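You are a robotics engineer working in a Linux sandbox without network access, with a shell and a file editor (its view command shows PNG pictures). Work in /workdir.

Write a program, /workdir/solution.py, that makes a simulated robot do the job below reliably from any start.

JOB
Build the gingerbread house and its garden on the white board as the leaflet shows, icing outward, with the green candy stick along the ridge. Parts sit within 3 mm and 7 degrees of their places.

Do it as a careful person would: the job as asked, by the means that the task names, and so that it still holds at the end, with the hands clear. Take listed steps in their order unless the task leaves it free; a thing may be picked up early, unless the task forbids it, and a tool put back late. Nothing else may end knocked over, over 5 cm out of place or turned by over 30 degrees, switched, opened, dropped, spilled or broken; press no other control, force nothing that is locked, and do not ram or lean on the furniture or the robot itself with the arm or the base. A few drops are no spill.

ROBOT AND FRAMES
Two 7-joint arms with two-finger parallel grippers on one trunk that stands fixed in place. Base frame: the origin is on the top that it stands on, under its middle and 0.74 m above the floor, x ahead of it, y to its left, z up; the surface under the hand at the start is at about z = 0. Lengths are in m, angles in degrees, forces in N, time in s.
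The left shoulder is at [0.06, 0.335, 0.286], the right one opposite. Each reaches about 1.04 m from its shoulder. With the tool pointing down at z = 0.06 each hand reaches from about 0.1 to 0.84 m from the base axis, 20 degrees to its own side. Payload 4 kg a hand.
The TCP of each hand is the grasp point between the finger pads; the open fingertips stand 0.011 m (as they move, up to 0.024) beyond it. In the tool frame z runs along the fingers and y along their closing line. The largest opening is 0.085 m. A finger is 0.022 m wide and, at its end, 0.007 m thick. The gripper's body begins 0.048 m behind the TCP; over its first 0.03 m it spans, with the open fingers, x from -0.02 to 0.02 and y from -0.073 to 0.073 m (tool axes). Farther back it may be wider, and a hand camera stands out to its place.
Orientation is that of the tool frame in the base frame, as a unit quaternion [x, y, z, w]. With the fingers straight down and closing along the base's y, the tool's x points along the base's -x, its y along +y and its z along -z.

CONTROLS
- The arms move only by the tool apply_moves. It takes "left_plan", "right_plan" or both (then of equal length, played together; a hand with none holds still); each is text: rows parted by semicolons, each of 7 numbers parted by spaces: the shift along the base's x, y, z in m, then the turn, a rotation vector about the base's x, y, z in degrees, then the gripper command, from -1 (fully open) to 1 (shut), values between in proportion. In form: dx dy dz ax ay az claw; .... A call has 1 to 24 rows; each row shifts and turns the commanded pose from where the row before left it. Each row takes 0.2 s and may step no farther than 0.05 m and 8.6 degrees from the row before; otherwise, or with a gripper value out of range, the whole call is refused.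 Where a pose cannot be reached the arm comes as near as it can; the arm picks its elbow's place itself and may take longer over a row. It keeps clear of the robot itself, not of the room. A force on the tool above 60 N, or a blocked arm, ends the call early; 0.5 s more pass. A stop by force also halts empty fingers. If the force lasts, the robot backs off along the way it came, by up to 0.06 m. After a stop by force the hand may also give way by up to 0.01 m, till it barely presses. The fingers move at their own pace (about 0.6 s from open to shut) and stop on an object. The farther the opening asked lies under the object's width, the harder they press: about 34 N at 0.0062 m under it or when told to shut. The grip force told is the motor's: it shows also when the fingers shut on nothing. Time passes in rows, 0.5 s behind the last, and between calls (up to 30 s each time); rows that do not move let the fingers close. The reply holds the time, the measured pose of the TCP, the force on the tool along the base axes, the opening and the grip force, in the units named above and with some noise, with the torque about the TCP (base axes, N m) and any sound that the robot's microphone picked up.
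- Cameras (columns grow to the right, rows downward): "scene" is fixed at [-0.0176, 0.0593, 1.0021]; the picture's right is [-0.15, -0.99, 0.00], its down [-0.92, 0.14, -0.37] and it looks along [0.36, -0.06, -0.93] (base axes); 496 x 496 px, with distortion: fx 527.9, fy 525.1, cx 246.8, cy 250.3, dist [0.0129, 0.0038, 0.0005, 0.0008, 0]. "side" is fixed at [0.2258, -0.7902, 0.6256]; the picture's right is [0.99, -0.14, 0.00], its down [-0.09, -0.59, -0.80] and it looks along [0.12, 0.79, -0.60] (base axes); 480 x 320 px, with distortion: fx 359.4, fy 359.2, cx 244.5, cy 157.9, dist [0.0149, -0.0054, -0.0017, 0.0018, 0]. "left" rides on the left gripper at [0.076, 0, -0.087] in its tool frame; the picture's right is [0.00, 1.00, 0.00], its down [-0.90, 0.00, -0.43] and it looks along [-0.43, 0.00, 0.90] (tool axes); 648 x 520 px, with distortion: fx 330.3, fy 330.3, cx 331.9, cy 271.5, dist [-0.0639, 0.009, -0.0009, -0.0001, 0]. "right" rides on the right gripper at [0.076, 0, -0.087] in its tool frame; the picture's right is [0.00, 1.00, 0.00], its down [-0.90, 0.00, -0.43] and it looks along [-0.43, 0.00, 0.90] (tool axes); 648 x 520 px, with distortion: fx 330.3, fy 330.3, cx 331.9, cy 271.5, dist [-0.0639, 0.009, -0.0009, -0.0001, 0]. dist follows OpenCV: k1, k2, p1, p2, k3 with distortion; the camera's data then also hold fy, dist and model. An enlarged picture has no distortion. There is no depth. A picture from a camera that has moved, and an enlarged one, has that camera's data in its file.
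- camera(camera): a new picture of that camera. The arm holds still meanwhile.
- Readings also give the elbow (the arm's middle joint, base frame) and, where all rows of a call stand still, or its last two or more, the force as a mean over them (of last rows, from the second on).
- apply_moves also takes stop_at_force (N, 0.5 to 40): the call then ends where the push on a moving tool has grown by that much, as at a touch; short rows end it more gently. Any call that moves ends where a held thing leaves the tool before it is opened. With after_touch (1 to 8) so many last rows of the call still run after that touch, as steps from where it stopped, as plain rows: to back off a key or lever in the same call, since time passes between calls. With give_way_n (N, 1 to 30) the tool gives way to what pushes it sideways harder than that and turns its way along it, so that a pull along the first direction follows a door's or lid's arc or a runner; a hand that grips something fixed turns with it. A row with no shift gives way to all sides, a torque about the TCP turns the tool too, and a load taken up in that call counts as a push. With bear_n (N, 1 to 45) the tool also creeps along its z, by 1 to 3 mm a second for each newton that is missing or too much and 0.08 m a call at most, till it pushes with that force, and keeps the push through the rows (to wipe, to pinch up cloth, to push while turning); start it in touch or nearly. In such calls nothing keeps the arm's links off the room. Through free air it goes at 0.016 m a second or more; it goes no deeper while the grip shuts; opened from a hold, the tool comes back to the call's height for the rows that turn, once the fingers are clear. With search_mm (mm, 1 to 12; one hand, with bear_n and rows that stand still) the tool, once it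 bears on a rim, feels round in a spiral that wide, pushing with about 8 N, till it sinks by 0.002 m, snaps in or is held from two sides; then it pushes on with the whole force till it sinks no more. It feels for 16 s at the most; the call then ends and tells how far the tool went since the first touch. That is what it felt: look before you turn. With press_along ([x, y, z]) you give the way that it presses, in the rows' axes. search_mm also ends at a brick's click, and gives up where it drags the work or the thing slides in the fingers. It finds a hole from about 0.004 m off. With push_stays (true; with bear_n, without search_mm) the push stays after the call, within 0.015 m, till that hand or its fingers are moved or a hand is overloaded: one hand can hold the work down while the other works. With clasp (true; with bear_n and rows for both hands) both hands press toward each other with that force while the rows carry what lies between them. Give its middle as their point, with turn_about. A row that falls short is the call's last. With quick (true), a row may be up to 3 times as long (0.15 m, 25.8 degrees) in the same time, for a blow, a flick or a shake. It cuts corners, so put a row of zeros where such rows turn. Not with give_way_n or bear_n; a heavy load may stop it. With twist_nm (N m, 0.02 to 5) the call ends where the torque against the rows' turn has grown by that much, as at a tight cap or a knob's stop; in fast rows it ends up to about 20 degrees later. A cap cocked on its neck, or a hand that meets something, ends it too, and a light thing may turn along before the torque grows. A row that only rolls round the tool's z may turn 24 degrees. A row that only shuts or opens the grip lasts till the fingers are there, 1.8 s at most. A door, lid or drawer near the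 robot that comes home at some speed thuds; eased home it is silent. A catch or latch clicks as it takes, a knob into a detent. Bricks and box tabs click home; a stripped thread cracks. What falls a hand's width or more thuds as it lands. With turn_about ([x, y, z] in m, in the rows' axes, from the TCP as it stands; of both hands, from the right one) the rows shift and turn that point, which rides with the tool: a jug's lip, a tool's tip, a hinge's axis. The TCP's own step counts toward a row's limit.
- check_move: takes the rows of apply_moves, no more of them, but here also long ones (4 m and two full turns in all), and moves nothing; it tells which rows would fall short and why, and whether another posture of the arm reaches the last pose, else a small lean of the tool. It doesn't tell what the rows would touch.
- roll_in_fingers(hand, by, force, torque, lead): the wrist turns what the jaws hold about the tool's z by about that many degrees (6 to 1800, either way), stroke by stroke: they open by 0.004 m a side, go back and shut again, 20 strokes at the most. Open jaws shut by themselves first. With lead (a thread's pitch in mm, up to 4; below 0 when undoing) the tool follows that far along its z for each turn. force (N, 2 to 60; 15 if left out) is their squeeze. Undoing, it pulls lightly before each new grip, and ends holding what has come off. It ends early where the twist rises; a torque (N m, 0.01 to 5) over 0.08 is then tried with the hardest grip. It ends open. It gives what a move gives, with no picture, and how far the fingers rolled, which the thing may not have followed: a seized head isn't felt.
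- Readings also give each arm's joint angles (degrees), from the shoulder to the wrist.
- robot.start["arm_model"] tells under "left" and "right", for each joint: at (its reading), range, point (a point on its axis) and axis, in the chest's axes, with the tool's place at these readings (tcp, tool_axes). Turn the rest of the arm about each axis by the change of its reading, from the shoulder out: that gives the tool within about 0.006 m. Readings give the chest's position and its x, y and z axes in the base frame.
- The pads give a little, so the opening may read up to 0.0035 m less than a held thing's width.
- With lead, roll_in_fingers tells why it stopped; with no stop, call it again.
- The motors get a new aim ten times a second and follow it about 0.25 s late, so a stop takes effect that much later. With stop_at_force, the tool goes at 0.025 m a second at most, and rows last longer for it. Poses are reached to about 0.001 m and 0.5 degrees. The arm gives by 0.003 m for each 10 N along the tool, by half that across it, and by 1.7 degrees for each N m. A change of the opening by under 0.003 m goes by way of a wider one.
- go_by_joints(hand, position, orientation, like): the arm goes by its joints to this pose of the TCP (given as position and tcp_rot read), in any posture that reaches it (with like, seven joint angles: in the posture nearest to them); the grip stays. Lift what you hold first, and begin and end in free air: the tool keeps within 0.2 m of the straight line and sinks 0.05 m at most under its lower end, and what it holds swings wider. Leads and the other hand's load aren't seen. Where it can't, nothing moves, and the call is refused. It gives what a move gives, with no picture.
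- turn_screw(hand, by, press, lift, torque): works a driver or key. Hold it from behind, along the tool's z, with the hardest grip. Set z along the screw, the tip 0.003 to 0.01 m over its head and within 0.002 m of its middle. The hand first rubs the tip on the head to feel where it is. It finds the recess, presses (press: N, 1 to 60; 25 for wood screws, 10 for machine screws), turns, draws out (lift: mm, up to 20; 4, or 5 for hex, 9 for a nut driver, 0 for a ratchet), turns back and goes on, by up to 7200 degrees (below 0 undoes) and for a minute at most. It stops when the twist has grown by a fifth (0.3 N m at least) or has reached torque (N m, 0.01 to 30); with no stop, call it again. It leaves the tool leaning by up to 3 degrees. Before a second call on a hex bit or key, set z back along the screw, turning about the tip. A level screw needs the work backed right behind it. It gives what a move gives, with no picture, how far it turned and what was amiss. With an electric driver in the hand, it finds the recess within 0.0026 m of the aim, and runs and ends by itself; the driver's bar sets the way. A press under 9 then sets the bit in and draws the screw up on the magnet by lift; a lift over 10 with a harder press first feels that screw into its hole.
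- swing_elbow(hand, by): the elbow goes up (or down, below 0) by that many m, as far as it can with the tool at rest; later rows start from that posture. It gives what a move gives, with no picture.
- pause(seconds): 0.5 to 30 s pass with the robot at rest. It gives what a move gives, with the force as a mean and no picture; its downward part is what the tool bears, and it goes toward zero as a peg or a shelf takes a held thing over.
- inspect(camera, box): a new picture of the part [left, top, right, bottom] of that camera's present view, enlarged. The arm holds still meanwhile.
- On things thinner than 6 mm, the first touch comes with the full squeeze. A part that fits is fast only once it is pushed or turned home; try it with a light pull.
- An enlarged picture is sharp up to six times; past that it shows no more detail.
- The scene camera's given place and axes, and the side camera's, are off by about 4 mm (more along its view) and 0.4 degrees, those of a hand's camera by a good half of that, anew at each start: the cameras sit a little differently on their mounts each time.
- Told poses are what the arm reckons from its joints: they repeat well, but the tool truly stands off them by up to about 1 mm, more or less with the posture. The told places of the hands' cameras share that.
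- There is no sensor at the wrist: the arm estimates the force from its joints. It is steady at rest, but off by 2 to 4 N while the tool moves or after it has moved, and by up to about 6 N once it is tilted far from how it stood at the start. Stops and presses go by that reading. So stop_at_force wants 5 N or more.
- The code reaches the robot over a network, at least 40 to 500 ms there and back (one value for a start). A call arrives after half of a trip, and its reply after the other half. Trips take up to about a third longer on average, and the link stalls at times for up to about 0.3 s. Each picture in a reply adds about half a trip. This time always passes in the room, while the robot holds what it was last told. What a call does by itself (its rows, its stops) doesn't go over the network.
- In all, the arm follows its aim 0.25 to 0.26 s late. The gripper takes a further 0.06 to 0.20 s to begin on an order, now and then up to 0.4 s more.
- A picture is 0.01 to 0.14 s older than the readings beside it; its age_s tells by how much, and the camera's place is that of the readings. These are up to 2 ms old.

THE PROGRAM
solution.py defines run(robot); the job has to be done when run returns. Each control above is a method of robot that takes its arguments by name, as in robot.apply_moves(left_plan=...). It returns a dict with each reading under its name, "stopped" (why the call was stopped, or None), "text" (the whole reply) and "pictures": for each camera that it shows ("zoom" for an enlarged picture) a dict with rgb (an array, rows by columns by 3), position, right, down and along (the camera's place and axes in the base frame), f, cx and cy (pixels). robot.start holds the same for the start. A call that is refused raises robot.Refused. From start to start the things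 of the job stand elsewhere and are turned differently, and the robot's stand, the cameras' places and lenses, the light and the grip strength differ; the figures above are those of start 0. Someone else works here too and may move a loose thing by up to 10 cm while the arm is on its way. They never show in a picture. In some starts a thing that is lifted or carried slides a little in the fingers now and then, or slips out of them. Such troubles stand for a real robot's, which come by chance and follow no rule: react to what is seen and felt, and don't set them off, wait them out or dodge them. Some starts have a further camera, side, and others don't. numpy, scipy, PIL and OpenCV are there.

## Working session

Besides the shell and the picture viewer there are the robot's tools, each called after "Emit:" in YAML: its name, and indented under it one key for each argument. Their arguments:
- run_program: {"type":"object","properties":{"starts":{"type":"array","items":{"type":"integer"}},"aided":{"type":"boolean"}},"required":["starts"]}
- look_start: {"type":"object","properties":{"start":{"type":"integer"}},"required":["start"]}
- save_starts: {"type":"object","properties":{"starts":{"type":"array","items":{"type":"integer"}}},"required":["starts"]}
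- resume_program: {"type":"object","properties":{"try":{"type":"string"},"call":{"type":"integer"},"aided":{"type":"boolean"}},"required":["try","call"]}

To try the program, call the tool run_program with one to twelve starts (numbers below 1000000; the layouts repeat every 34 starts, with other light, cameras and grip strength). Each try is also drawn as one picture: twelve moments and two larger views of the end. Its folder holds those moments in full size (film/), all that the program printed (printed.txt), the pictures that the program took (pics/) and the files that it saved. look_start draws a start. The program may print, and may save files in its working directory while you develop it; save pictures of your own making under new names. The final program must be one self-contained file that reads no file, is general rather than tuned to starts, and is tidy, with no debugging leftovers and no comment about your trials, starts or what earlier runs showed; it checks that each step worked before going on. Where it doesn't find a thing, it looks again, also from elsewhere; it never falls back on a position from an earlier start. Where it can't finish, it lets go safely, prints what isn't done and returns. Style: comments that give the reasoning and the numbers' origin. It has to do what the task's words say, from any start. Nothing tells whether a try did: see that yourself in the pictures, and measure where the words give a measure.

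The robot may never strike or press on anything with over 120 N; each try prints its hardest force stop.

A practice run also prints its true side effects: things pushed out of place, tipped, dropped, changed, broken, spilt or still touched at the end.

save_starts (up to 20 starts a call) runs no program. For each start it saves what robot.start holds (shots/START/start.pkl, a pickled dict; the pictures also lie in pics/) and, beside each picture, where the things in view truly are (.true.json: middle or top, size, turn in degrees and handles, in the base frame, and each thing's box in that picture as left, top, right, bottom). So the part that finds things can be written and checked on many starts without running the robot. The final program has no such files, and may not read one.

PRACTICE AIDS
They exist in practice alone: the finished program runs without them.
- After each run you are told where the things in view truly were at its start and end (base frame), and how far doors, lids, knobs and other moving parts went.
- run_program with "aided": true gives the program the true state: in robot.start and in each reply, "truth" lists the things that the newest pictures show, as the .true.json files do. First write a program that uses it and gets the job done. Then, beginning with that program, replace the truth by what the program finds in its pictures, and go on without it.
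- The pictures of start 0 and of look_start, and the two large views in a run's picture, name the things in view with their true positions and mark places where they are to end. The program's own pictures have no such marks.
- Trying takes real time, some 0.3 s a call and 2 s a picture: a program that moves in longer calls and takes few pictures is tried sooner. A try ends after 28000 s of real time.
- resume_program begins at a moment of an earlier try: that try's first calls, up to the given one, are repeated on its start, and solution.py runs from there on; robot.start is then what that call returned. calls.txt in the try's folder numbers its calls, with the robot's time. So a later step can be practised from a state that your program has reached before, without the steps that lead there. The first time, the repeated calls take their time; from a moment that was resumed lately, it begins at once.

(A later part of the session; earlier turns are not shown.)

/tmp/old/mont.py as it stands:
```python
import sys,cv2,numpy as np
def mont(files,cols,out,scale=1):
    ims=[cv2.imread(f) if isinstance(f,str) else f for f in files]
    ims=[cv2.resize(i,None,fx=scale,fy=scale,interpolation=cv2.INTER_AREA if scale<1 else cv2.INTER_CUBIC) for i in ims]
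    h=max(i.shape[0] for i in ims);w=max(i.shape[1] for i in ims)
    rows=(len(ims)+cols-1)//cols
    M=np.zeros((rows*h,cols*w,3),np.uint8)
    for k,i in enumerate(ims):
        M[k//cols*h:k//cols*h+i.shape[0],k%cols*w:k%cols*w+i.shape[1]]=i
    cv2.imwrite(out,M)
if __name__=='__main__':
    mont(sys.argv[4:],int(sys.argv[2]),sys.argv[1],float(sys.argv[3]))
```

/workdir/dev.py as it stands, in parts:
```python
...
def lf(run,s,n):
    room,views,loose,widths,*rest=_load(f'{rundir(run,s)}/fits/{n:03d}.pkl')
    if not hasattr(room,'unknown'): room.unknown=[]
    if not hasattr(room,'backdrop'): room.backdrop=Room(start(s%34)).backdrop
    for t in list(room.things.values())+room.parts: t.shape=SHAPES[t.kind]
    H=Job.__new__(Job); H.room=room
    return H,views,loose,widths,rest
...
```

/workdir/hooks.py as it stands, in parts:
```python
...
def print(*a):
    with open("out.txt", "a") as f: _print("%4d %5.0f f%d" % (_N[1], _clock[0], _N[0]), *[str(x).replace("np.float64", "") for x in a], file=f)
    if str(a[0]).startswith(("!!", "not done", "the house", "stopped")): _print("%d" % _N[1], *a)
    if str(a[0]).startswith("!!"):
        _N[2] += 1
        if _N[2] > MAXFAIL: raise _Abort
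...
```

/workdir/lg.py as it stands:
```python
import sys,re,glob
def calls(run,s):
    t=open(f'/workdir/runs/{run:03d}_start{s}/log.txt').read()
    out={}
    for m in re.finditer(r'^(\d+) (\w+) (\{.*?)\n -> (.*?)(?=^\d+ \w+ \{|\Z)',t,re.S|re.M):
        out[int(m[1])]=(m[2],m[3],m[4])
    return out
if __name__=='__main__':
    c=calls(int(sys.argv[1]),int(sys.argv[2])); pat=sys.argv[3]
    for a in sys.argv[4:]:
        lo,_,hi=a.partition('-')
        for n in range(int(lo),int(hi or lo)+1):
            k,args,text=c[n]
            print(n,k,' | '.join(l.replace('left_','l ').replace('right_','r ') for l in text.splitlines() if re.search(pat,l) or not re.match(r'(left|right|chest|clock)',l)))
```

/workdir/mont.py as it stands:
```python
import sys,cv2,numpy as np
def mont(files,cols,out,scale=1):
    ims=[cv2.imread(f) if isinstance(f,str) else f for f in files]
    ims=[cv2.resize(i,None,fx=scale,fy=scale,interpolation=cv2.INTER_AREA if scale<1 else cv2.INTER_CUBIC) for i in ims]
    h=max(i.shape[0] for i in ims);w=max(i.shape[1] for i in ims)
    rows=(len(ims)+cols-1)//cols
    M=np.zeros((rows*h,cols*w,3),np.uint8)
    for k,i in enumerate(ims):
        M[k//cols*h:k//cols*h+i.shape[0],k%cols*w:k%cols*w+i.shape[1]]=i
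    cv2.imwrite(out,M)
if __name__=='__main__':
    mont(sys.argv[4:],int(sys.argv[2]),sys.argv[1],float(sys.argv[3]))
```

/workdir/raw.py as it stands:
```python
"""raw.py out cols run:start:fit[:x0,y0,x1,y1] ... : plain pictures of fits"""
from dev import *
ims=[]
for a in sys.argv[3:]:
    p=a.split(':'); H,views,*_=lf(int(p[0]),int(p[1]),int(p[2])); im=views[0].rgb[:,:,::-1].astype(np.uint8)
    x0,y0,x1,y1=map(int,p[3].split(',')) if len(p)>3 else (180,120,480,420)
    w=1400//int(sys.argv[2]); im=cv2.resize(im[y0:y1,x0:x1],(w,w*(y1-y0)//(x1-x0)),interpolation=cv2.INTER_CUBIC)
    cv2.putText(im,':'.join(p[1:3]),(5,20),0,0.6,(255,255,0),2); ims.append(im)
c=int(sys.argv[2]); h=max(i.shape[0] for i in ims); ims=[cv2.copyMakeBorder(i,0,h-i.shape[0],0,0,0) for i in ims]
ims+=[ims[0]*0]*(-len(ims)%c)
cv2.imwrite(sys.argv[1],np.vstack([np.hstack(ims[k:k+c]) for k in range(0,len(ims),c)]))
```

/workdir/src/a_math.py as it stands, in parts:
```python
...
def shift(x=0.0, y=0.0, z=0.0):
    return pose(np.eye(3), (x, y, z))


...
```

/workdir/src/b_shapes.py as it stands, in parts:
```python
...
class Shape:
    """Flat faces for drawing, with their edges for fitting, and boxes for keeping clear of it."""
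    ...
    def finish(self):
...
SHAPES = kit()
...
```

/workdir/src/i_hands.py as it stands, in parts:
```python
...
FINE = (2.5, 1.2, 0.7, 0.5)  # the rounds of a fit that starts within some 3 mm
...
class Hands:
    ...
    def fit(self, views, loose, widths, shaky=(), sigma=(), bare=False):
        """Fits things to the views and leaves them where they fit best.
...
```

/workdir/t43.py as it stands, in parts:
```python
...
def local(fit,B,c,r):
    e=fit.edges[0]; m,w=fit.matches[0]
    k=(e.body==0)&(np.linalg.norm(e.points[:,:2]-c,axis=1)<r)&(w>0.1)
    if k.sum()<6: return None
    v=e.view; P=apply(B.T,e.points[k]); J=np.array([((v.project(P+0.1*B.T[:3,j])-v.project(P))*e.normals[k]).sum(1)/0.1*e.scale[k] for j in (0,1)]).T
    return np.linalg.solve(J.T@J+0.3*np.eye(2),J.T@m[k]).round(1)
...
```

```bash
cd /workdir && export OMP_NUM_THREADS=1; python lg.py 32 111 '(left|right)_(ft|position|torque)' 150-154 161-165 | cut -c1-330; python lg.py 32 114 '(left|right)_(ft|position|torque)' 170-174 181-183 192-194| cut -c1-330; for s in 107 111 112 113 114 126 128; do grep "plan door" runs/032_start$s/out.txt | cut -c1-200; done; python mont.py v/a.jpg 2 0.7 runs/032_start109/fits/146.jpg runs/032_start111/fits/053.jpg
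```

```text
150 apply_moves l position: [0.3183, 0.1231, 0.0608] | l ft_force: [1.5, -0.5, 1.9] | l torque: [0.26, 0.28, 0.22] | r position: [0.0133, -0.6059, 0.449] | r ft_force: [1.1, -0.7, 1.2] | r torque: [0.27, 0.22, -0.28]
151 apply_moves l position: [0.3176, 0.123, 0.0557] | l ft_force: [0.8, 0.2, 1.2] | l torque: [0.21, 0.11, 0.18] | r position: [0.0133, -0.6059, 0.449] | r ft_force: [0.8, -0.7, 1.5] | r torque: [0.26, 0.17, -0.26]
152 camera taken
153 apply_moves l position: [0.3178, 0.1231, 0.0543] | l ft_force: [1.2, -0.6, 4.5] | l torque: [0.37, 0.33, 0.08] | r position: [0.0133, -0.6059, 0.449] | r ft_force: [0.9, -0.4, 1.3] | r torque: [0.25, 0.15, -0.26] | stopped in row 4 (left hand): the force on the tool changed by as much as was asked; the commanded pose now lie
154 camera taken
161 apply_moves l position: [0.318, 0.1232, 0.0609] | l ft_force: [1.5, 0.1, 0.5] | l torque: [0.16, 0.35, 0.04] | r position: [0.0133, -0.6059, 0.449] | r ft_force: [1.6, -0.6, 1.9] | r torque: [0.31, 0.24, -0.31]
162 apply_moves l position: [0.3188, 0.123, 0.0557] | l ft_force: [-0.2, 1.1, 0.6] | l torque: [0.21, 0.21, 0.12] | r position: [0.0133, -0.6059, 0.449] | r ft_force: [1.7, -0.7, 2.1] | r torque: [0.28, 0.28, -0.35]
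163 camera taken
164 apply_moves l position: [0.3192, 0.1229, 0.0552] | l ft_force: [1.1, 0.5, 1.9] | l torque: [0.24, 0.23, 0.06] | r position: [0.0133, -0.6059, 0.449] | r ft_force: [1.3, -0.5, 2.2] | r torque: [0.23, 0.25, -0.35] | stopped in row 3 (left hand): the force on the tool changed by as much as was asked; the commanded pose now lies
165 camera taken
170 apply_moves l position: [0.3026, -0.0305, 0.0605] | l ft_force: [1.8, -2.1, 2.6] | l torque: [-0.07, 0.25, 0.14] | r position: [0.0127, -0.6052, 0.4485] | r ft_force: [1.1, -0.3, 0.5] | r torque: [-0.08, 0.25, 0.02]
171 apply_moves l position: [0.3033, -0.0308, 0.0544] | l ft_force: [-0.3, 0.4, 3.3] | l torque: [-0.35, -0.17, 0.05] | r position: [0.0127, -0.6053, 0.4485] | r ft_force: [1.5, -0.1, 0.5] | r torque: [-0.11, 0.29, 0.01]
172 camera taken
173 apply_moves l position: [0.3033, -0.0306, 0.0536] | l ft_force: [0.0, -1.9, 2.9] | l torque: [0.09, -0.09, -0.02] | r position: [0.0127, -0.6052, 0.4485] | r ft_force: [1.5, 0.0, 0.4] | r torque: [-0.11, 0.27, 0.01] | stopped in row 4 (left hand): the force on the tool changed by as much as was asked; the commanded pose now 
174 camera taken
181 camera taken
182 apply_moves l position: [0.3029, -0.0299, 0.0543] | l ft_force: [0.4, -2.3, 3.7] | l torque: [0.03, -0.01, -0.14] | r position: [0.0127, -0.6052, 0.4485] | r ft_force: [0.2, -0.2, 1.9] | r torque: [-0.08, 0.09, 0.0] | stopped in row 4 (left hand): the force on the tool changed by as much as was asked; the commanded pose now 
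183 camera taken
192 camera taken
193 apply_moves l position: [0.3027, -0.0312, 0.0468] | l ft_force: [-0.4, -0.7, 4.1] | l torque: [-0.07, 0.09, 0.21] | r position: [0.0127, -0.6053, 0.4485] | r ft_force: [0.2, -1.1, 2.5] | r torque: [0.09, 0.01, -0.04]
194 camera taken
  90   198 f35 plan door gable 0.2 [('leave', 'right', 'door gable')] 6.6 [ 0.  0. -1.] [ 0.  0. 76.]
 109   231 f43 plan door 4.8 [('leave', 'left', 'a slot of the large rack'), ('take', 'left', 'a slot of the large rack'), ('leave', 'left', 'door')] 6.6 [ 0.5   0.   -0.87] [ 5.  0. 25.]
 136   291 f52 plan door 2.0 [('leave', 'left', 'door')] 32 [ 0.    0.5  -0.87] [ 0. -5. 10.]
 105   205 f37 plan door gable 1.2 [('leave', 'right', 'door gable')] 6.6 [-0.26  0.   -0.97] [-2.  0. 76.]
 131   254 f45 plan door 5.3 [('leave', 'left', 'door')] 32 [ 0.    0.26 -0.97] [ 0. -6.  7.]
 183   342 f58 plan door 8.0 [('leave', 'left', 'a slot of the board'), ('take', 'right', 'a slot of the board'), ('leave', 'right', 'door')] 31.2 [ 0.    0.31 -0.95] [-0. -6.  3.]
 198   373 f65 plan door 2.5 [('leave', 'right', 'door')] 32 [ 0.    0.26 -0.97] [ 0. -6.  7.]
 102   191 f37 plan door gable 0.8 [('leave', 'left', 'door gable')] 6.6 [ 0.  0. -1.] [ 0.  0. 76.]
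 124   225 f45 plan door 3.1 [('leave', 'left', 'door')] 32 [ 0.    0.26 -0.97] [ 0. -6.  7.]
  95   173 f42 plan door gable 0.9 [('leave', 'right', 'door gable')] 6.6 [-0.26  0.   -0.97] [-2.  0. 76.]
 115   204 f50 plan door 6.2 [('leave', 'left', 'a slot of the large rack'), ('take', 'left', 'a slot of the large rack'), ('leave', 'left', 'door')] 6.6 [ 0.26  0.   -0.97] [ 2.  0. 24.]
 151   269 f59 plan door 3.7 [('leave', 'left', 'door')] 32 [ 0.    0.26 -0.97] [ 0. -6.  7.]
 107   226 f37 plan door gable 0.5 [('leave', 'right', 'door gable')] 6.6 [ 0.  0. -1.] [ 0.  0. 76.]
 129   260 f45 plan door 4.7 [('leave', 'left', 'a slot of the small rack'), ('take', 'left', 'a slot of the small rack'), ('leave', 'left', 'door')] 6.6 [ 0.  0. -1.] [ 0.  0. 24.]
 156   318 f54 plan door 2.3 [('leave', 'left', 'door')] 32 [ 0.    0.26 -0.97] [ 0. -6.  7.]
 124   284 f72 plan door gable 0.4 [('leave', 'right', 'door gable')] 6.6 [ 0.  0. -1.] [ 0.  0. 76.]
 144   323 f80 plan door 6.5 [('leave', 'right', 'a slot of the large rack'), ('take', 'left', 'a slot of the large rack'), ('leave', 'left', 'door')] 6.6 [-0.5   0.   -0.87] [-5.  0. 25.]
 169   375 f89 plan door 3.5 [('leave', 'left', 'door')] 32 [ 0.    0.26 -0.97] [ 0. -6.  7.]
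 105   207 f37 plan door gable 0.5 [('leave', 'right', 'door gable')] 6.6 [ 0.  0. -1.] [ 0.  0. 76.]
 127   242 f45 plan door 4.9 [('leave', 'right', 'a slot of the large rack'), ('take', 'right', 'a slot of the large rack'), ('leave', 'right', 'door')] 6.6 [ 0.71  0.   -0.71] [ 7.  0. 26.]
 149   280 f54 plan door 2.2 [('leave', 'right', 'door')] 32 [ 0.    0.5  -0.87] [ 0. -5. 10.]
```

View /workdir/v/a.jpg

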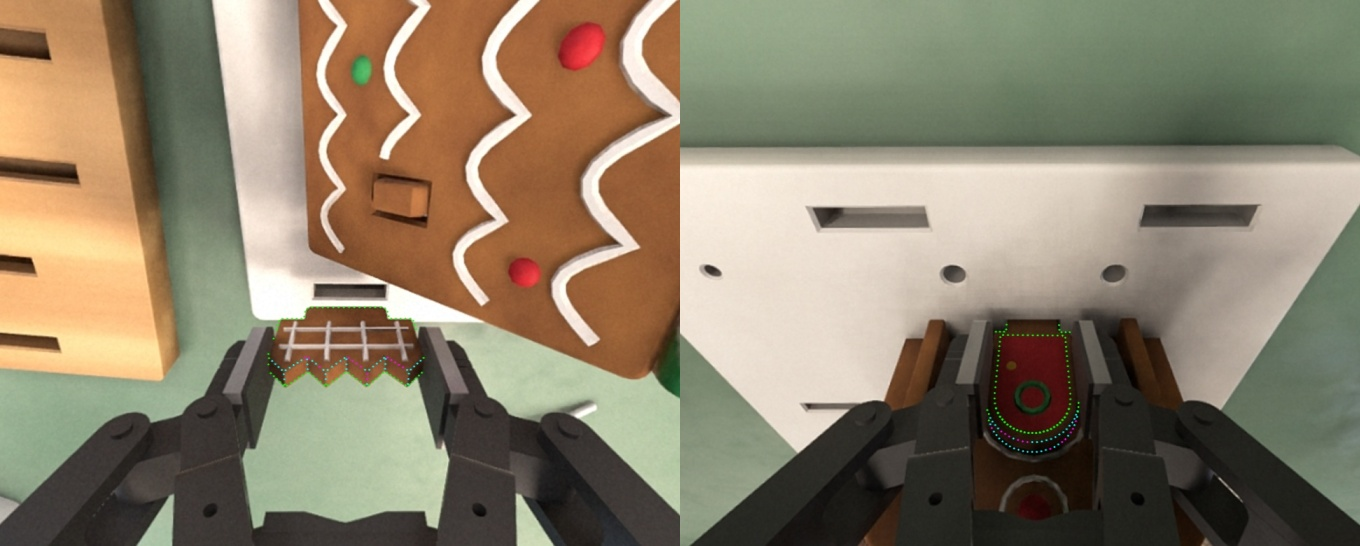

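```bash
cd /workdir && export OMP_NUM_THREADS=1; grep review runs/032_start111/out.txt | cut -c1-30; python raw.py v/a.jpg 3 32:111:52:200,200,460,500 32:111:54:200,200,460,500 32:114:62:200,200,460,500 32:111:74:150,100,510,500 32:114:68:200,200,460,500 32:128:61:200,200,460,500; ls runs/032_start111/film | head -20
```

```text
 504   926 f176 review [('wall
 507   931 f178 review [('wall
00_0s.png
01_30s.png
02_75s.png
03_113s.png
04_167s.png
05_241s.png
06_298s.png
07_402s.png
08_556s.png
09_684s.png
10_826s.png
11_940s.png
```

View /workdir/v/a.jpg

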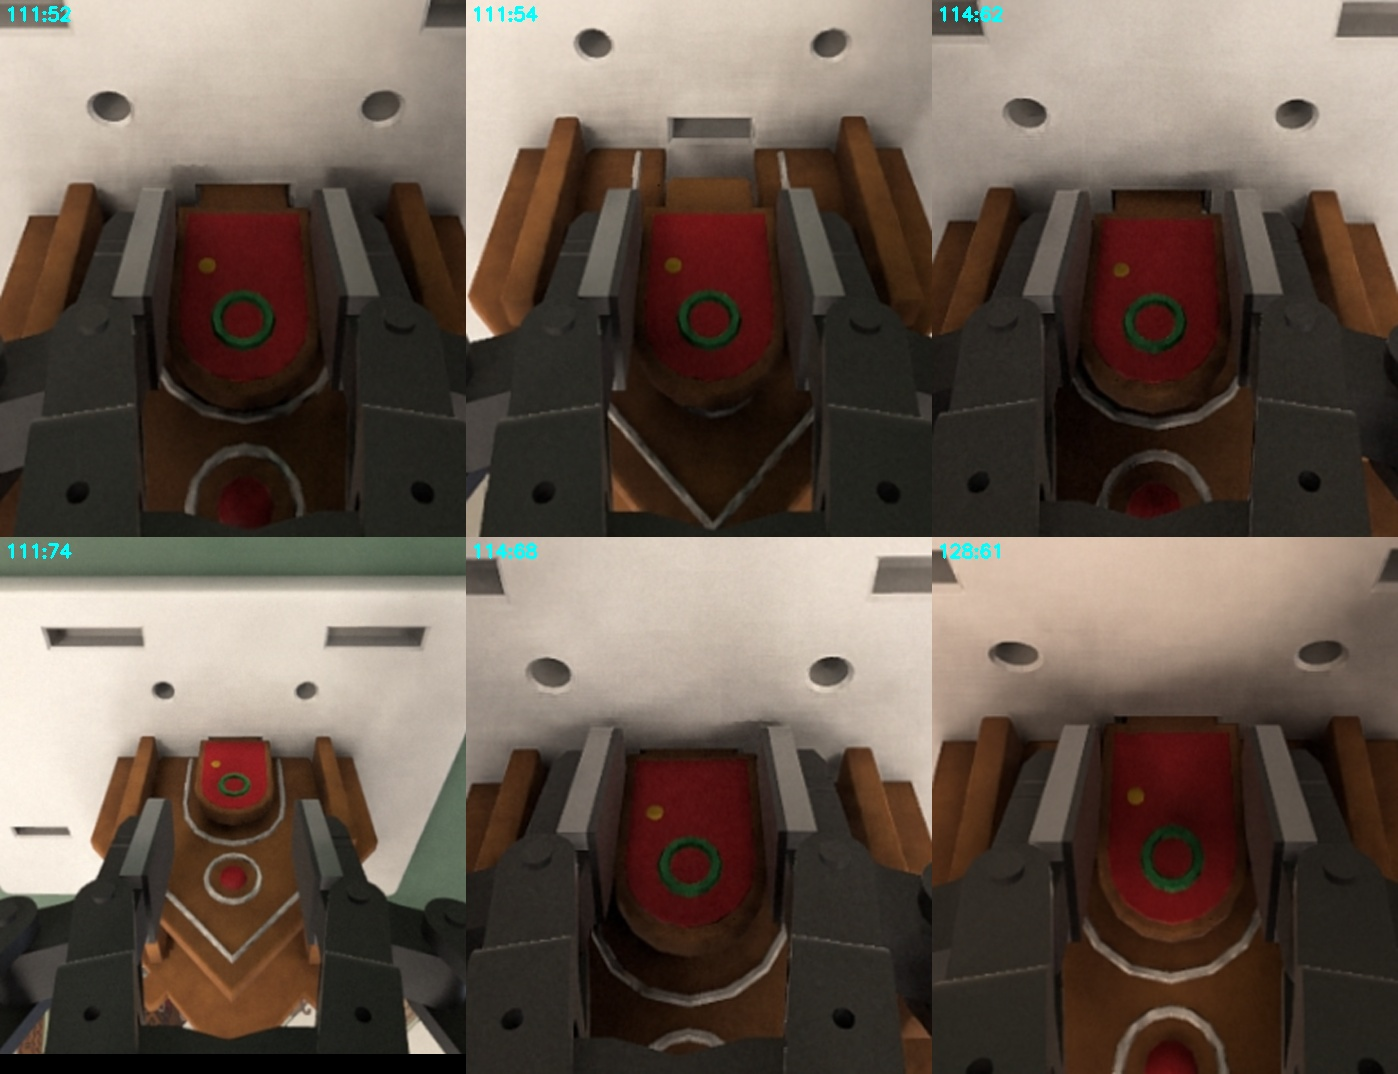

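```bash
cd /workdir && export OMP_NUM_THREADS=1; cat > t70.py <<'E'
from dev import *
def scaled(sh,f):
    s=Shape(); s.faces=[([l*f for l in loops],m) for loops,m in sh.faces]; s.boxes=sh.boxes; return s.finish()
for s,n in ((109,146),(112,106),(116,112),(113,118),(107,58),(111,51),(112,51),(113,65),(128,59),(110,51),(104,51),(122,75)):
    H,views,loose,w,rest=lf(32,s,n); part=loose[0][0]; before=part.local; W=56 if part.kind=='fence' else 32
    out=[]
    for sx in (1,0.985,0.97,0.94):
        part.shape=scaled(SHAPES[part.kind],(sx,1,1)); part.local=before
        f=H.fit(views,[(part,part.local@shift(z=18),(0.2,0.6,3,3,0.5,1))],FINE)
        out.append('%.2f %s'%(f.of[part][0],f.x[1:4].round(1)))
    part.local=before; part.shape=SHAPES[part.kind]
    f=H.fit(views,[(part,part.local@shift(z=18),(0.2,0.02,3,3,0.5,1))],FINE)
    print(s,part.kind,'w/W %.3f'%(views[0].width/W),' | '.join(out),' || yfix %.2f'%f.of[part][0],f.x[1:4].round(1))
E
python t70.py
```

```text
109 fence w/W 0.979 1.00 [-1.5 -2.2 -0.5] | 1.00 [-1.4 -1.9 -0.4] | 1.00 [-0.7 -0.9 -0.8] | 1.00 [ 1.   1.2 -1.7]  || yfix 0.96 [-0.  -0.1 -1.3]
112 fence w/W 0.963 0.96 [ 1.1 -1.8  0.8] | 1.00 [ 1.2 -2.1  0.8] | 1.00 [ 1.4 -2.3  0.6] | 1.00 [-0.1 -0.2  1.5]  || yfix 0.85 [ 0.  -0.2  1.2]
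116 fence w/W 0.979 1.00 [-1.2 -2.4 -0.3] | 1.00 [-0.9 -2.  -0.4] | 0.99 [-0.2 -1.  -0.8] | 1.00 [ 1.3  1.1 -1.7]  || yfix 0.98 [-0.  -0.9 -1.1]
113 fence w/W 0.979 1.00 [-1.2 -5.8 -1.1] | 1.00 [-1.  -5.5 -1.1] | 1.00 [-0.3 -4.5 -1.5] | 0.99 [ 1.3 -2.4 -2.5]  || yfix 0.98 [-0.  -4.1 -1.8]
107 door w/W 0.975 1.00 [ 1.  -0.9  1.2] | 1.00 [ 0.5 -0.7  1.5] | 0.99 [ 0.  -0.5  1.8] | 0.99 [-0.6 -0.2  2.1]  || yfix 1.00 [ 0.  -0.6  2.2]
111 door w/W 0.975 1.00 [ 0.3 -0.2 -0.1] | 1.00 [-0.1  0.1  0.2] | 1.00 [-0.4  0.3  0.3] | 0.98 [-0.7  0.6  0.4]  || yfix 0.99 [ 0.  -0.   0.2]
112 door w/W 0.978 0.99 [0.8 0.  0.5] | 1.00 [0.3 0.5 0.7] | 1.00 [-0.   0.8  0.8] | 0.99 [-0.5  1.2  1.1]  || yfix 0.99 [0.  0.6 1.1]
113 door w/W 0.975 1.00 [ 0.5 -0.8  0.5] | 1.00 [ 0.  -0.4  0.8] | 1.00 [-0.4 -0.1  1. ] | 0.99 [-0.9  0.3  1.2]  || yfix 1.00 [ 0.  -0.5  1. ]
128 door w/W 0.972 1.00 [ 0.9 -0.6 -0.2] | 1.00 [ 0.4 -0.3  0.3] | 1.00 [-0.  -0.1  0.6] | 1.00 [-0.6  0.2  0.8]  || yfix 1.00 [ 0.  -0.3  0.7]
110 door w/W 0.928 0.92 [ 1.3 -1.7  0.1] | 0.93 [ 1.4 -1.7  0.1] | 0.94 [ 1.1 -1.3  0.1] | 0.97 [ 0.5 -0.1  0.4]  || yfix 0.87 [0.  0.3 0.8]
104 door w/W 0.859 0.79 [-0.   0.3  0.9] | 0.91 [0.1 0.2 0.8] | 0.83 [0.3 0.1 0.6] | 1.00 [ 0.8 -0.3  0.2]  || yfix 0.77 [-0.   0.3  0.9]
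122 door w/W 0.978 1.00 [-0.7 -0.8 -0.9] | 0.99 [-0.8 -0.9 -0.6] | 0.99 [-0.6 -0.6 -0.6] | 0.98 [ 0.3  0.2 -1. ]  || yfix 0.99 [-0.  -0.3 -1.5]
```

```bash
cd /workdir; wc -l src/*.py; cat src/k_job.py
```

```text
    88 src/a_math.py
   225 src/b_shapes.py
    82 src/c_kin.py
   244 src/d_vision.py
   112 src/e_room.py
   107 src/f_search.py
   154 src/g_kit.py
   435 src/h_plan.py
   219 src/i_hands.py
   215 src/j_survey.py
   359 src/k_job.py
  2240 total
# ---------------------------------------------------------------- the job

def faces_camera(part):
    """Whether this is a plate that is held across, by its side edges; the hand's camera then sees its face."""
    return part.kind not in LYING and abs(part.local[1, 0]) > 0.7


def sidesteps(part, seat):
    """Where a part is tried in turn, off its aim in its own axes. The chamfers catch it from about 1.5 mm away."""
    if part.kind in LYING:
        rings = arc(0, 0, 2.2, 0, 600, 6) + arc(0, 0, 4.2, 0, 1296, 10) if seat.depth > 10 else []
        return [(0, 0, 0)] + [(x, y, 0) for x, y in rings]
    if part.kind == "roof" and seat.base == "board":
        return [(0, 0, 0), (0, 0, 1.5), (0, 0, -1.5), (1.2, 0, 0), (-1.2, 0, 0), (0, 0, 3)]
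    return [(0, 0, 0), (0, 0.8, 0), (0, -0.8, 0)]


class Job(Survey):

    def take(self, part, stop):
        """Grips the part where it stands or lies, or in the other hand, and frees it."""
        arm, grasp, holder = stop.arm, stop.grasp, part.base if part.base in self.room.arms else None
        if not holder:
            part.put(stop.T, part.base)
        self.travel(arm, stop.before, grasp.opening(True))
        view = self.look(arm)
        if part.base and not holder:
            self.locate(part.base, view, bare=not any(part.seat in seats for seats in STEPS))
        seated = part.seat and part.base and (part.kind in LYING or any(near(part.local, T, 1.5, 3) for T in part.seat.poses))
        least = 0.25 if seated else 0.55  # gingerbread hardly stands out from a rack's wood
        if self.refit([view], slotted(part) if seated else adrift(part, 2, 1), least, FINE if seated else COARSE) < least:
            if not holder:
                part.lose()
            raise Failed("it isn't where it was")
        target = part.T @ grasp.T
        if not near(arm.T @ shift(z=BACK), target, 12, 12):
            raise Failed("it lies differently than it seemed from afar")
        stopped = (self.slide(arm, target @ shift(z=8 - BACK), target @ shift(z=-6), pace=5, stop_at_force=10)
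                   or self.slide(arm, target, pace=3, stop_at_force=10))
        print(" at", step(arm.T, target).round(1))
        if stopped or not near(arm.T, target, 3, 2.5):
            self.back_off(arm)
            raise Failed(f"the fingers didn't get there: {stopped}")
        if not self.grip(arm, part.thickness if grasp.width == 2 * PLATE else grasp.width, part.kind not in LYING):
            closed = arm.width
            self.fingers(arm, grasp.opening(True))
            self.back_off(arm)
            raise Failed(f"the fingers closed to {closed:.1f} mm")

        # The pads square the part and centre it.
        out, error = self.room.way_out(part.seat), step(inv(grasp.T), inv(arm.T) @ part.T)
        part.local, part.base, part.seat = moved(inv(grasp.T), error * (1, 0, 1, 0, 1, 0)), arm, None
        arm.load, arm.held_width, arm.held_grip = part, arm.width, arm.grip
        part.done, part.slid, part.false_alarms = False, not seated, 0
        if holder:
            holder.load = None
            self.fingers(holder, holder.held_width + 8)
            self.back_off(holder)
        elif self.slide(arm, shift(*out) @ arm.T, pace=5, stop_at_force=20):
            arm.load = None
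            part.lose()
            self.fingers(arm, grasp.opening(False))
            self.back_off(arm)
            raise Failed("it doesn't come free")

    def slide_of(self, arm, view):
        """Measures how far a plate that faces the hand's camera has slid along its height, and takes that into account."""
        part, before, tries = arm.load, arm.load.local, []
        for slide in (0, 5, -5, 10, -10):
            part.local = before @ shift(z=slide)
            support, length = self.fit([view], [(part, part.local @ shift(z=18), (0.2, 0.6, 3, 3, 0.5, 1))], FINE).of[part]
            tries.append((support, part.local) if length > 50 or slide else (1, before))  # the gable may hide it
            if tries[-1][0] > 0.94:
                break
        support, found = max(tries, key=lambda item: item[0])
        distance, part.slid = apart(before, found)[0], support < 0.86 - 0.15 * part.false_alarms
        part.local = before if part.slid or distance < 1.5 else found
        print(" slide", round(support, 2), round(length), step(np.eye(4), inv(before) @ found).round(1))
        return np.inf if part.slid else distance

    def still_held(self, arm, view, allowed):
        """Whether the hand's own camera shows the part in the fingers as expected, within allowed mm.

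        Mostly it sees the part edge on, or from above; that tells of a slide, but doesn't measure it.
        """
        part, before, candy = arm.load, arm.load.local, arm.load.kind in LYING
        if faces_camera(part):
            return self.slide_of(arm, view) < np.inf
        support, length = self.fit([view], [gripped(part, 1, 2.5 if candy else 1)], FINE).of[part]
        pads = shift(z=15)
        distance, angle = apart(pads, part.local @ inv(before) @ pads)
        allowed += candy + part.false_alarms
        part.local = before
        part.slid = length > 20 and (support < 0.6 - 0.2 * part.false_alarms or distance > allowed
                                     or angle > allowed * (4 if candy or arm.held_width > 20 else 1.3))
        print(" held", round(support, 2), round(length), round(distance, 1), round(angle, 1), part.slid)
        return not part.slid

    def measure_load(self, arm):
        """Holds the part up to the scene camera, which measures it from the side against a finger."""
        part, before = arm.load, arm.load.local
        for q in self.room.showings(arm, self.scene)[:30:10]:
            self.travel(arm, q)
            own = self.look(arm)
            side = self.closer(self.scene, apply(part.T, part.shape.middle), part.shape.radius + 35)
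            side.arm, side.tool, side.width = arm, arm.T, arm.width
            fingers = self.fit([side], [], COARSE, [side], (5, 5, 3, 0.05, 0.05, 0.2)).support()
            print("  fingers", np.round(fingers, 2))
            for _ in range(2):
                self.refit([side, own], gripped(part, 5, 8), 0, COARSE[:3])
            if fingers[0] > 0.6 and self.refit([side, own], gripped(part, 1, 1), 0, FINE, shaky=[side],
                                               sigma=(1, 1, 2, 0, 0, 0.2)) > 0.75:
                middle = shift(*part.shape.middle)
                part.slid, part.false_alarms = False, (part.false_alarms + 1) * near(before @ middle, part.local @ middle, 1.5, 3)
                print(" measured", step(before @ shift(*part.shape.middle), part.local @ shift(*part.shape.middle)).round(1))
                return
            part.local = before
        raise Failed("it can't be made out in the fingers")

    def aim(self, part, stop, height=0.0, aside=(0, 0, 0)):
        """The tool's pose that holds the part this high over its seat, and aside of it in the part's own axes."""
        over = self.room.frame(stop.seat) @ shift(*-height * stop.seat.way) @ stop.release
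        return over @ stop.place @ shift(*aside) @ inv(part.local)

    def shortfall(self, part, stop):
        """How far the part has still to go into its seat; a roof is measured at its holes."""
        point = vec(0, 0, 36.7 * (part.kind == "roof"))
        way = self.room.frame(stop.seat)[:3, :3] @ stop.seat.way
        return (apply(self.aim(part, stop) @ part.local, point) - apply(part.T, point)) @ way

    def line_up(self, part, stop, aside):
        """Brings the part to 2 mm before its seat. The arm stops up to 1 mm off; each step takes out what the last one left."""
        way = self.room.frame(stop.seat)[:3, :3] @ stop.seat.way
        for height in (9, 5.5, 2, 4, 2):
            target = self.aim(part, stop, stop.seat.depth + height, aside)
            if self.slide(stop.arm, target, pace=3, stop_at_force=7) or not near(stop.arm.T, target, 3, 2.5):
                print("  early stop", height)
                return False
            miss = step(part.T, target @ part.local)[:3]
            if height == 2 and np.linalg.norm(np.cross(miss, way)) < 0.5:
                break
        print("  line", np.round(aside, 1), miss.round(1))
        return True

    def push(self, part, stop, aside):
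        """Lowers the part from there, and tells whether it went home.

        Gingerbread is held so lightly that it slides in the fingers when it meets a rim, and the hand goes on.
        """
        arm, seat = stop.arm, stop.seat
        if faces_camera(part):
            # The fingers are close to the foot here, so it must not slide far: a first push only tries the slot.
            self.slide(arm, self.aim(part, stop, seat.depth - 4 - stop.release[2, 3], aside), pace=2.5, stop_at_force=7)
            if self.slide_of(arm, self.look(arm)) > 2:
                return False
        self.slide(arm, self.aim(part, stop, -1, aside), pace=2.5 if seat.depth < 30 else 4, stop_at_force=7)
        view, short = self.look(arm), self.shortfall(part, stop)
        print(" in", round(short, 1), step(arm.T, self.aim(part, stop)).round(1))
        if part.kind == "roof" and seat.base == "board":
            # A roof that lies on the lugs only rocks between the pads; the view tells its gap to 0.6 mm.
            held = part.local
            self.locate(self.room.things["board"], view)
            support = self.refit([view], (part, pose(held[:3, :3], (0, 0, 15)), (1, 0.3, 1, 2, 1, 1)), 0)
            short, part.local = self.shortfall(part, stop), held
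            print("  gap", round(short, 1))
            return support > 0.6 and short < 1.5
        return self.still_held(arm, view, 3.5) and self.shortfall(part, stop) < 3 + 2 * faces_camera(part)

    def insert(self, part, stop, view):
        """Puts the part into its seat; after a miss it is tried a little to the side. Tells whether it is fully home."""
        arm, seat, asides = stop.arm, stop.seat, sidesteps(part, stop.seat)
        fingers, fixed = Solids(gripper_boxes(arm.width + 4)), Solids(self.room.furniture())
        for _ in asides:
            if not self.still_held(arm, view, 1.6):
                raise Failed("it has slid in the fingers")
            aside = asides[part.misses % len(asides)]
            gap, gap_aside = (fingers.gaps(self.aim(part, stop, 0, a) @ fingers.T, fixed)[0] for a in ((0, 0, 0), aside))
            if gap < -1.5 or not near(arm.T, self.aim(part, stop, seat.depth + HOVER), 30, 25):
                raise Failed("it has shifted too far in the fingers")
            if gap_aside > min(gap - 1, 2.5):
                if self.line_up(part, stop, aside) and self.push(part, stop, aside):
                    return True
                # Halfway down a cross slot it can't fall any more, and mostly drops home once it is let go.
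                if seat.depth > 50 and self.shortfall(part, stop) < 35:
                    return False
                way = self.room.frame(seat)[:3, :3] @ seat.way
                self.slide(arm, shift(*way * (self.shortfall(part, stop) - seat.depth - HOVER)) @ arm.T, pace=5)
                view = self.look(arm)
                # Seen edge on, the slide of an upright plate can't be ruled out.
                part.slid |= part.kind not in LYING and part.kind != "roof" and not faces_camera(part)
            part.misses += 1
            if part.slid:
                break
        raise Failed("it didn't go in")

    def leave(self, part, stop):
        arm, seat, base = stop.arm, stop.seat, self.room.things.get(stop.seat.base)
        self.travel(arm, stop.before)
        view = self.look(arm)
        if base:
            self.locate(base, view, bare=stop.place[2, 3] <= 0 and seat.depth < 30)
        home = self.insert(part, stop, view)
        arm.load, part.local, part.base, part.seat, part.slid, part.misses = None, stop.place, base, seat, False, 0
        self.fingers(arm, stop.grasp.opening(False))
        self.back_off(arm)
        self.verify(part, self.look(arm), home)

    def verify(self, part, view, went_home):
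        """Makes sure that a part which was let go sits in its seat; from further sides, while that isn't clear."""
        place, base, middle = part.local, part.base, shift(*part.shape.middle)
        views = [self.align(view, base) if base else view]

        def sits():
            """The job allows 3 mm and 7 degrees. Sideways the seat holds the part; there, more is an error of sight."""
            error = step(place @ middle, part.local @ middle)
            free = place[:3, 2] if part.kind == "stick" else part.seat.way
            print(" verify", len(views), error.round(1))
            return abs(error[:3] @ free) < 2.4 and np.linalg.norm(error[:3]) < 3.8 and np.linalg.norm(error[3:]) < 6

        least = 0.8 if base is self.room.things["board"] else 0.3  # gingerbread hardly stands out from a rack's wood
        if not (base and went_home and self.refit(views, slotted(part), least) > least and sits()):
            for _ in range(2):
                part.local, normal, last = place, part.T[:3, 0 if part.kind == "stick" else 1], views[-1].T[:3, 2]
                view = self.visit(self.room.arms, outline_points(part), 210, OBLIQUE + (0, 15, 30), without=[part],
                                  liking=lambda sight: (0.5 + 0.5 * np.abs(sight @ normal)) * (1 - (sight @ last).clip(0) ** 4))
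                views.append(self.align(view, base) if base else view)
                tries = []
                for height in (0, 10, 30):
                    part.local = shift(*-part.seat.way * height) @ place
                    tries.append((self.refit(views, adrift(part, 3, 4), 0, COARSE if tries else FINE), part.local))
                    if tries[-1][0] > 0.9:
                        break
                support, part.local = max(tries, key=lambda item: item[0])
                if support > 0.8:
                    break
            if support < 0.6:
                part.local = place
                part.lose()
                raise Failed("it isn't where it was let go")
        if sits():
            part.done = any(part.seat in seats for seats in STEPS)
            if part.kind not in LYING:
                part.local = place

    def install(self, seat, parts):
        """Fills the seat with one of the parts. After any trouble, it plans anew from what is then known."""
        room, surprised = self.room, False
        parts = [part for part in parts if not part.done]
        for _ in range(14):
            stop = None
            try:
                for arm in room.arms:
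                    if arm.load and arm.load.slid:
                        self.measure_load(arm)
                if surprised or all(part.lost for part in parts):
                    self.look_over()
                if all(part.lost for part in parts):
                    self.find(parts[0])
                cost, part, stops = room.choose([part for part in parts if not part.lost], seat)
                print("plan", seat.name, round(cost, 1), [(s.task, s.arm.name, s.seat and s.seat.name) for s in stops][1:],
                      stops[0].grasp.width, stops[0].grasp.T[:3, 2].round(2), apply(stops[0].grasp.T, vec(0, 0, 24)).round())
                parts, surprised = [part], False
                for stop in stops:
                    if stop.task == "take":
                        self.take(part, stop)
                    elif stop.task == "offer":
                        self.travel(stop.arm, stop.before)
                    elif stop.task == "leave":
                        self.leave(part, stop)
                    if stop.task == "leave" or part.slid:
                        break
                if part.done:
                    return True
            except Failed as trouble:
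                print(f"!! {seat.name}: {trouble}")
                if isinstance(trouble, NoWay) and surprised:
                    return False
                surprised = not parts[0].slid
                if stop and surprised and not parts[0].lost:
                    room.setbacks.append((stop.arm, stop.T @ stop.grasp.T))
        return False

    def review(self):
        """Looks at the whole board from two sides; later steps could have disturbed what was built before."""
        board, parts = self.room.things["board"], [part for part in self.room.parts if part.done]
        points, seen = np.array([apply(p.T, p.shape.middle) for p in parts]), {}
        for side in (1, -1):
            best = board.T[:3, :3] @ unit(vec(0.5 * side, 0.6, -1))
            view = self.visit(self.room.arms, points, 280, (-15, 0, 15, 30, 45, 60), without=parts,
                              liking=lambda sight: (sight @ best).clip(0) ** 3)
            self.locate(board, view)
            fit = self.fit([view], [standing(board, 0.5)], FINE[2:])
            for part in parts:
                share, length = fit.of[part]
                if length > 30 and share >= seen.get(part, (0, None))[0]:
                    seen[part] = share, view
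            print("review", [(p.kind[:6], round(fit.of[p][0], 2), round(fit.of[p][1])) for p in parts])
        for part, (share, view) in seen.items():
            if share < 0.5:
                part.done = False
                self.verify(part, view, True)

    def put_down(self, arm):
        """Leaves what the arm holds where it is safe: in an opening of a rack, or just over a free spot of the table."""
        room, part = self.room, arm.load
        held = [Grasp(inv(part.local), arm.held_width, 0)]
        seats = [seat for seat in room.spare_seats(part) if seat.base not in ("board", None)]
        for spot in room.free_spots(part):
            poses = [T @ pose(part.T[:3, :3], (0, 0, 0)) @ shift(*-part.shape.middle) for T in spun(spot, 8)]
            seats.append(Seat("the table", part.kind, [shift(z=-apply(T, part.shape.corners)[:, 2].min()) @ T for T in poses],
                              0, releases=[shift(z=2), shift(z=15)], base=None))
        for seat in seats:
            for _, (stop,) in sorted(room.placings(part, seat, seat.poses, held), key=lambda plan: plan[0])[:2]:
                try:
                    self.leave(part, stop)
                except Failed as trouble:
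                    print(f"putting the {part.kind} down: {trouble}")
                if not arm.load:
                    return

    def open_seats(self):
        filled = [part.seat for part in self.room.parts if part.done]
        return [left for seats in STEPS for left in [[seat for seat in seats if seat not in filled]] if left]

    def build(self):
        """Takes the leaflet's steps in their order; a step that fails ends the job, since later ones rest on it."""
        for _ in range(2):
            for seats in self.open_seats():
                for seat, parts in self.room.order(seats):
                    if not self.install(seat, parts):
                        return
            try:
                self.review()
            except Failed as trouble:
                print(f"checking the house: {trouble}")
            if not self.open_seats():
                return

    def clear(self):
        """Empties the hands and takes them away."""
        for arm in sorted(self.room.arms, key=lambda arm: arm.T[2, 3]):
            try:
                if arm.load:
                    self.put_down(arm)
                self.park(arm)
            except Failed as trouble:
                print(f"clearing the {arm.name} hand: {trouble}")


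def run(robot):
    job = Job(robot)
    try:
        job.survey()
        job.build()
    except Failed as trouble:
        print(f"stopped: {trouble}")
    job.clear()
    left = [seat.name for seats in job.open_seats() for seat in seats]
    print("not done: " + ", ".join(left) if left else "the house and its garden are built")
```

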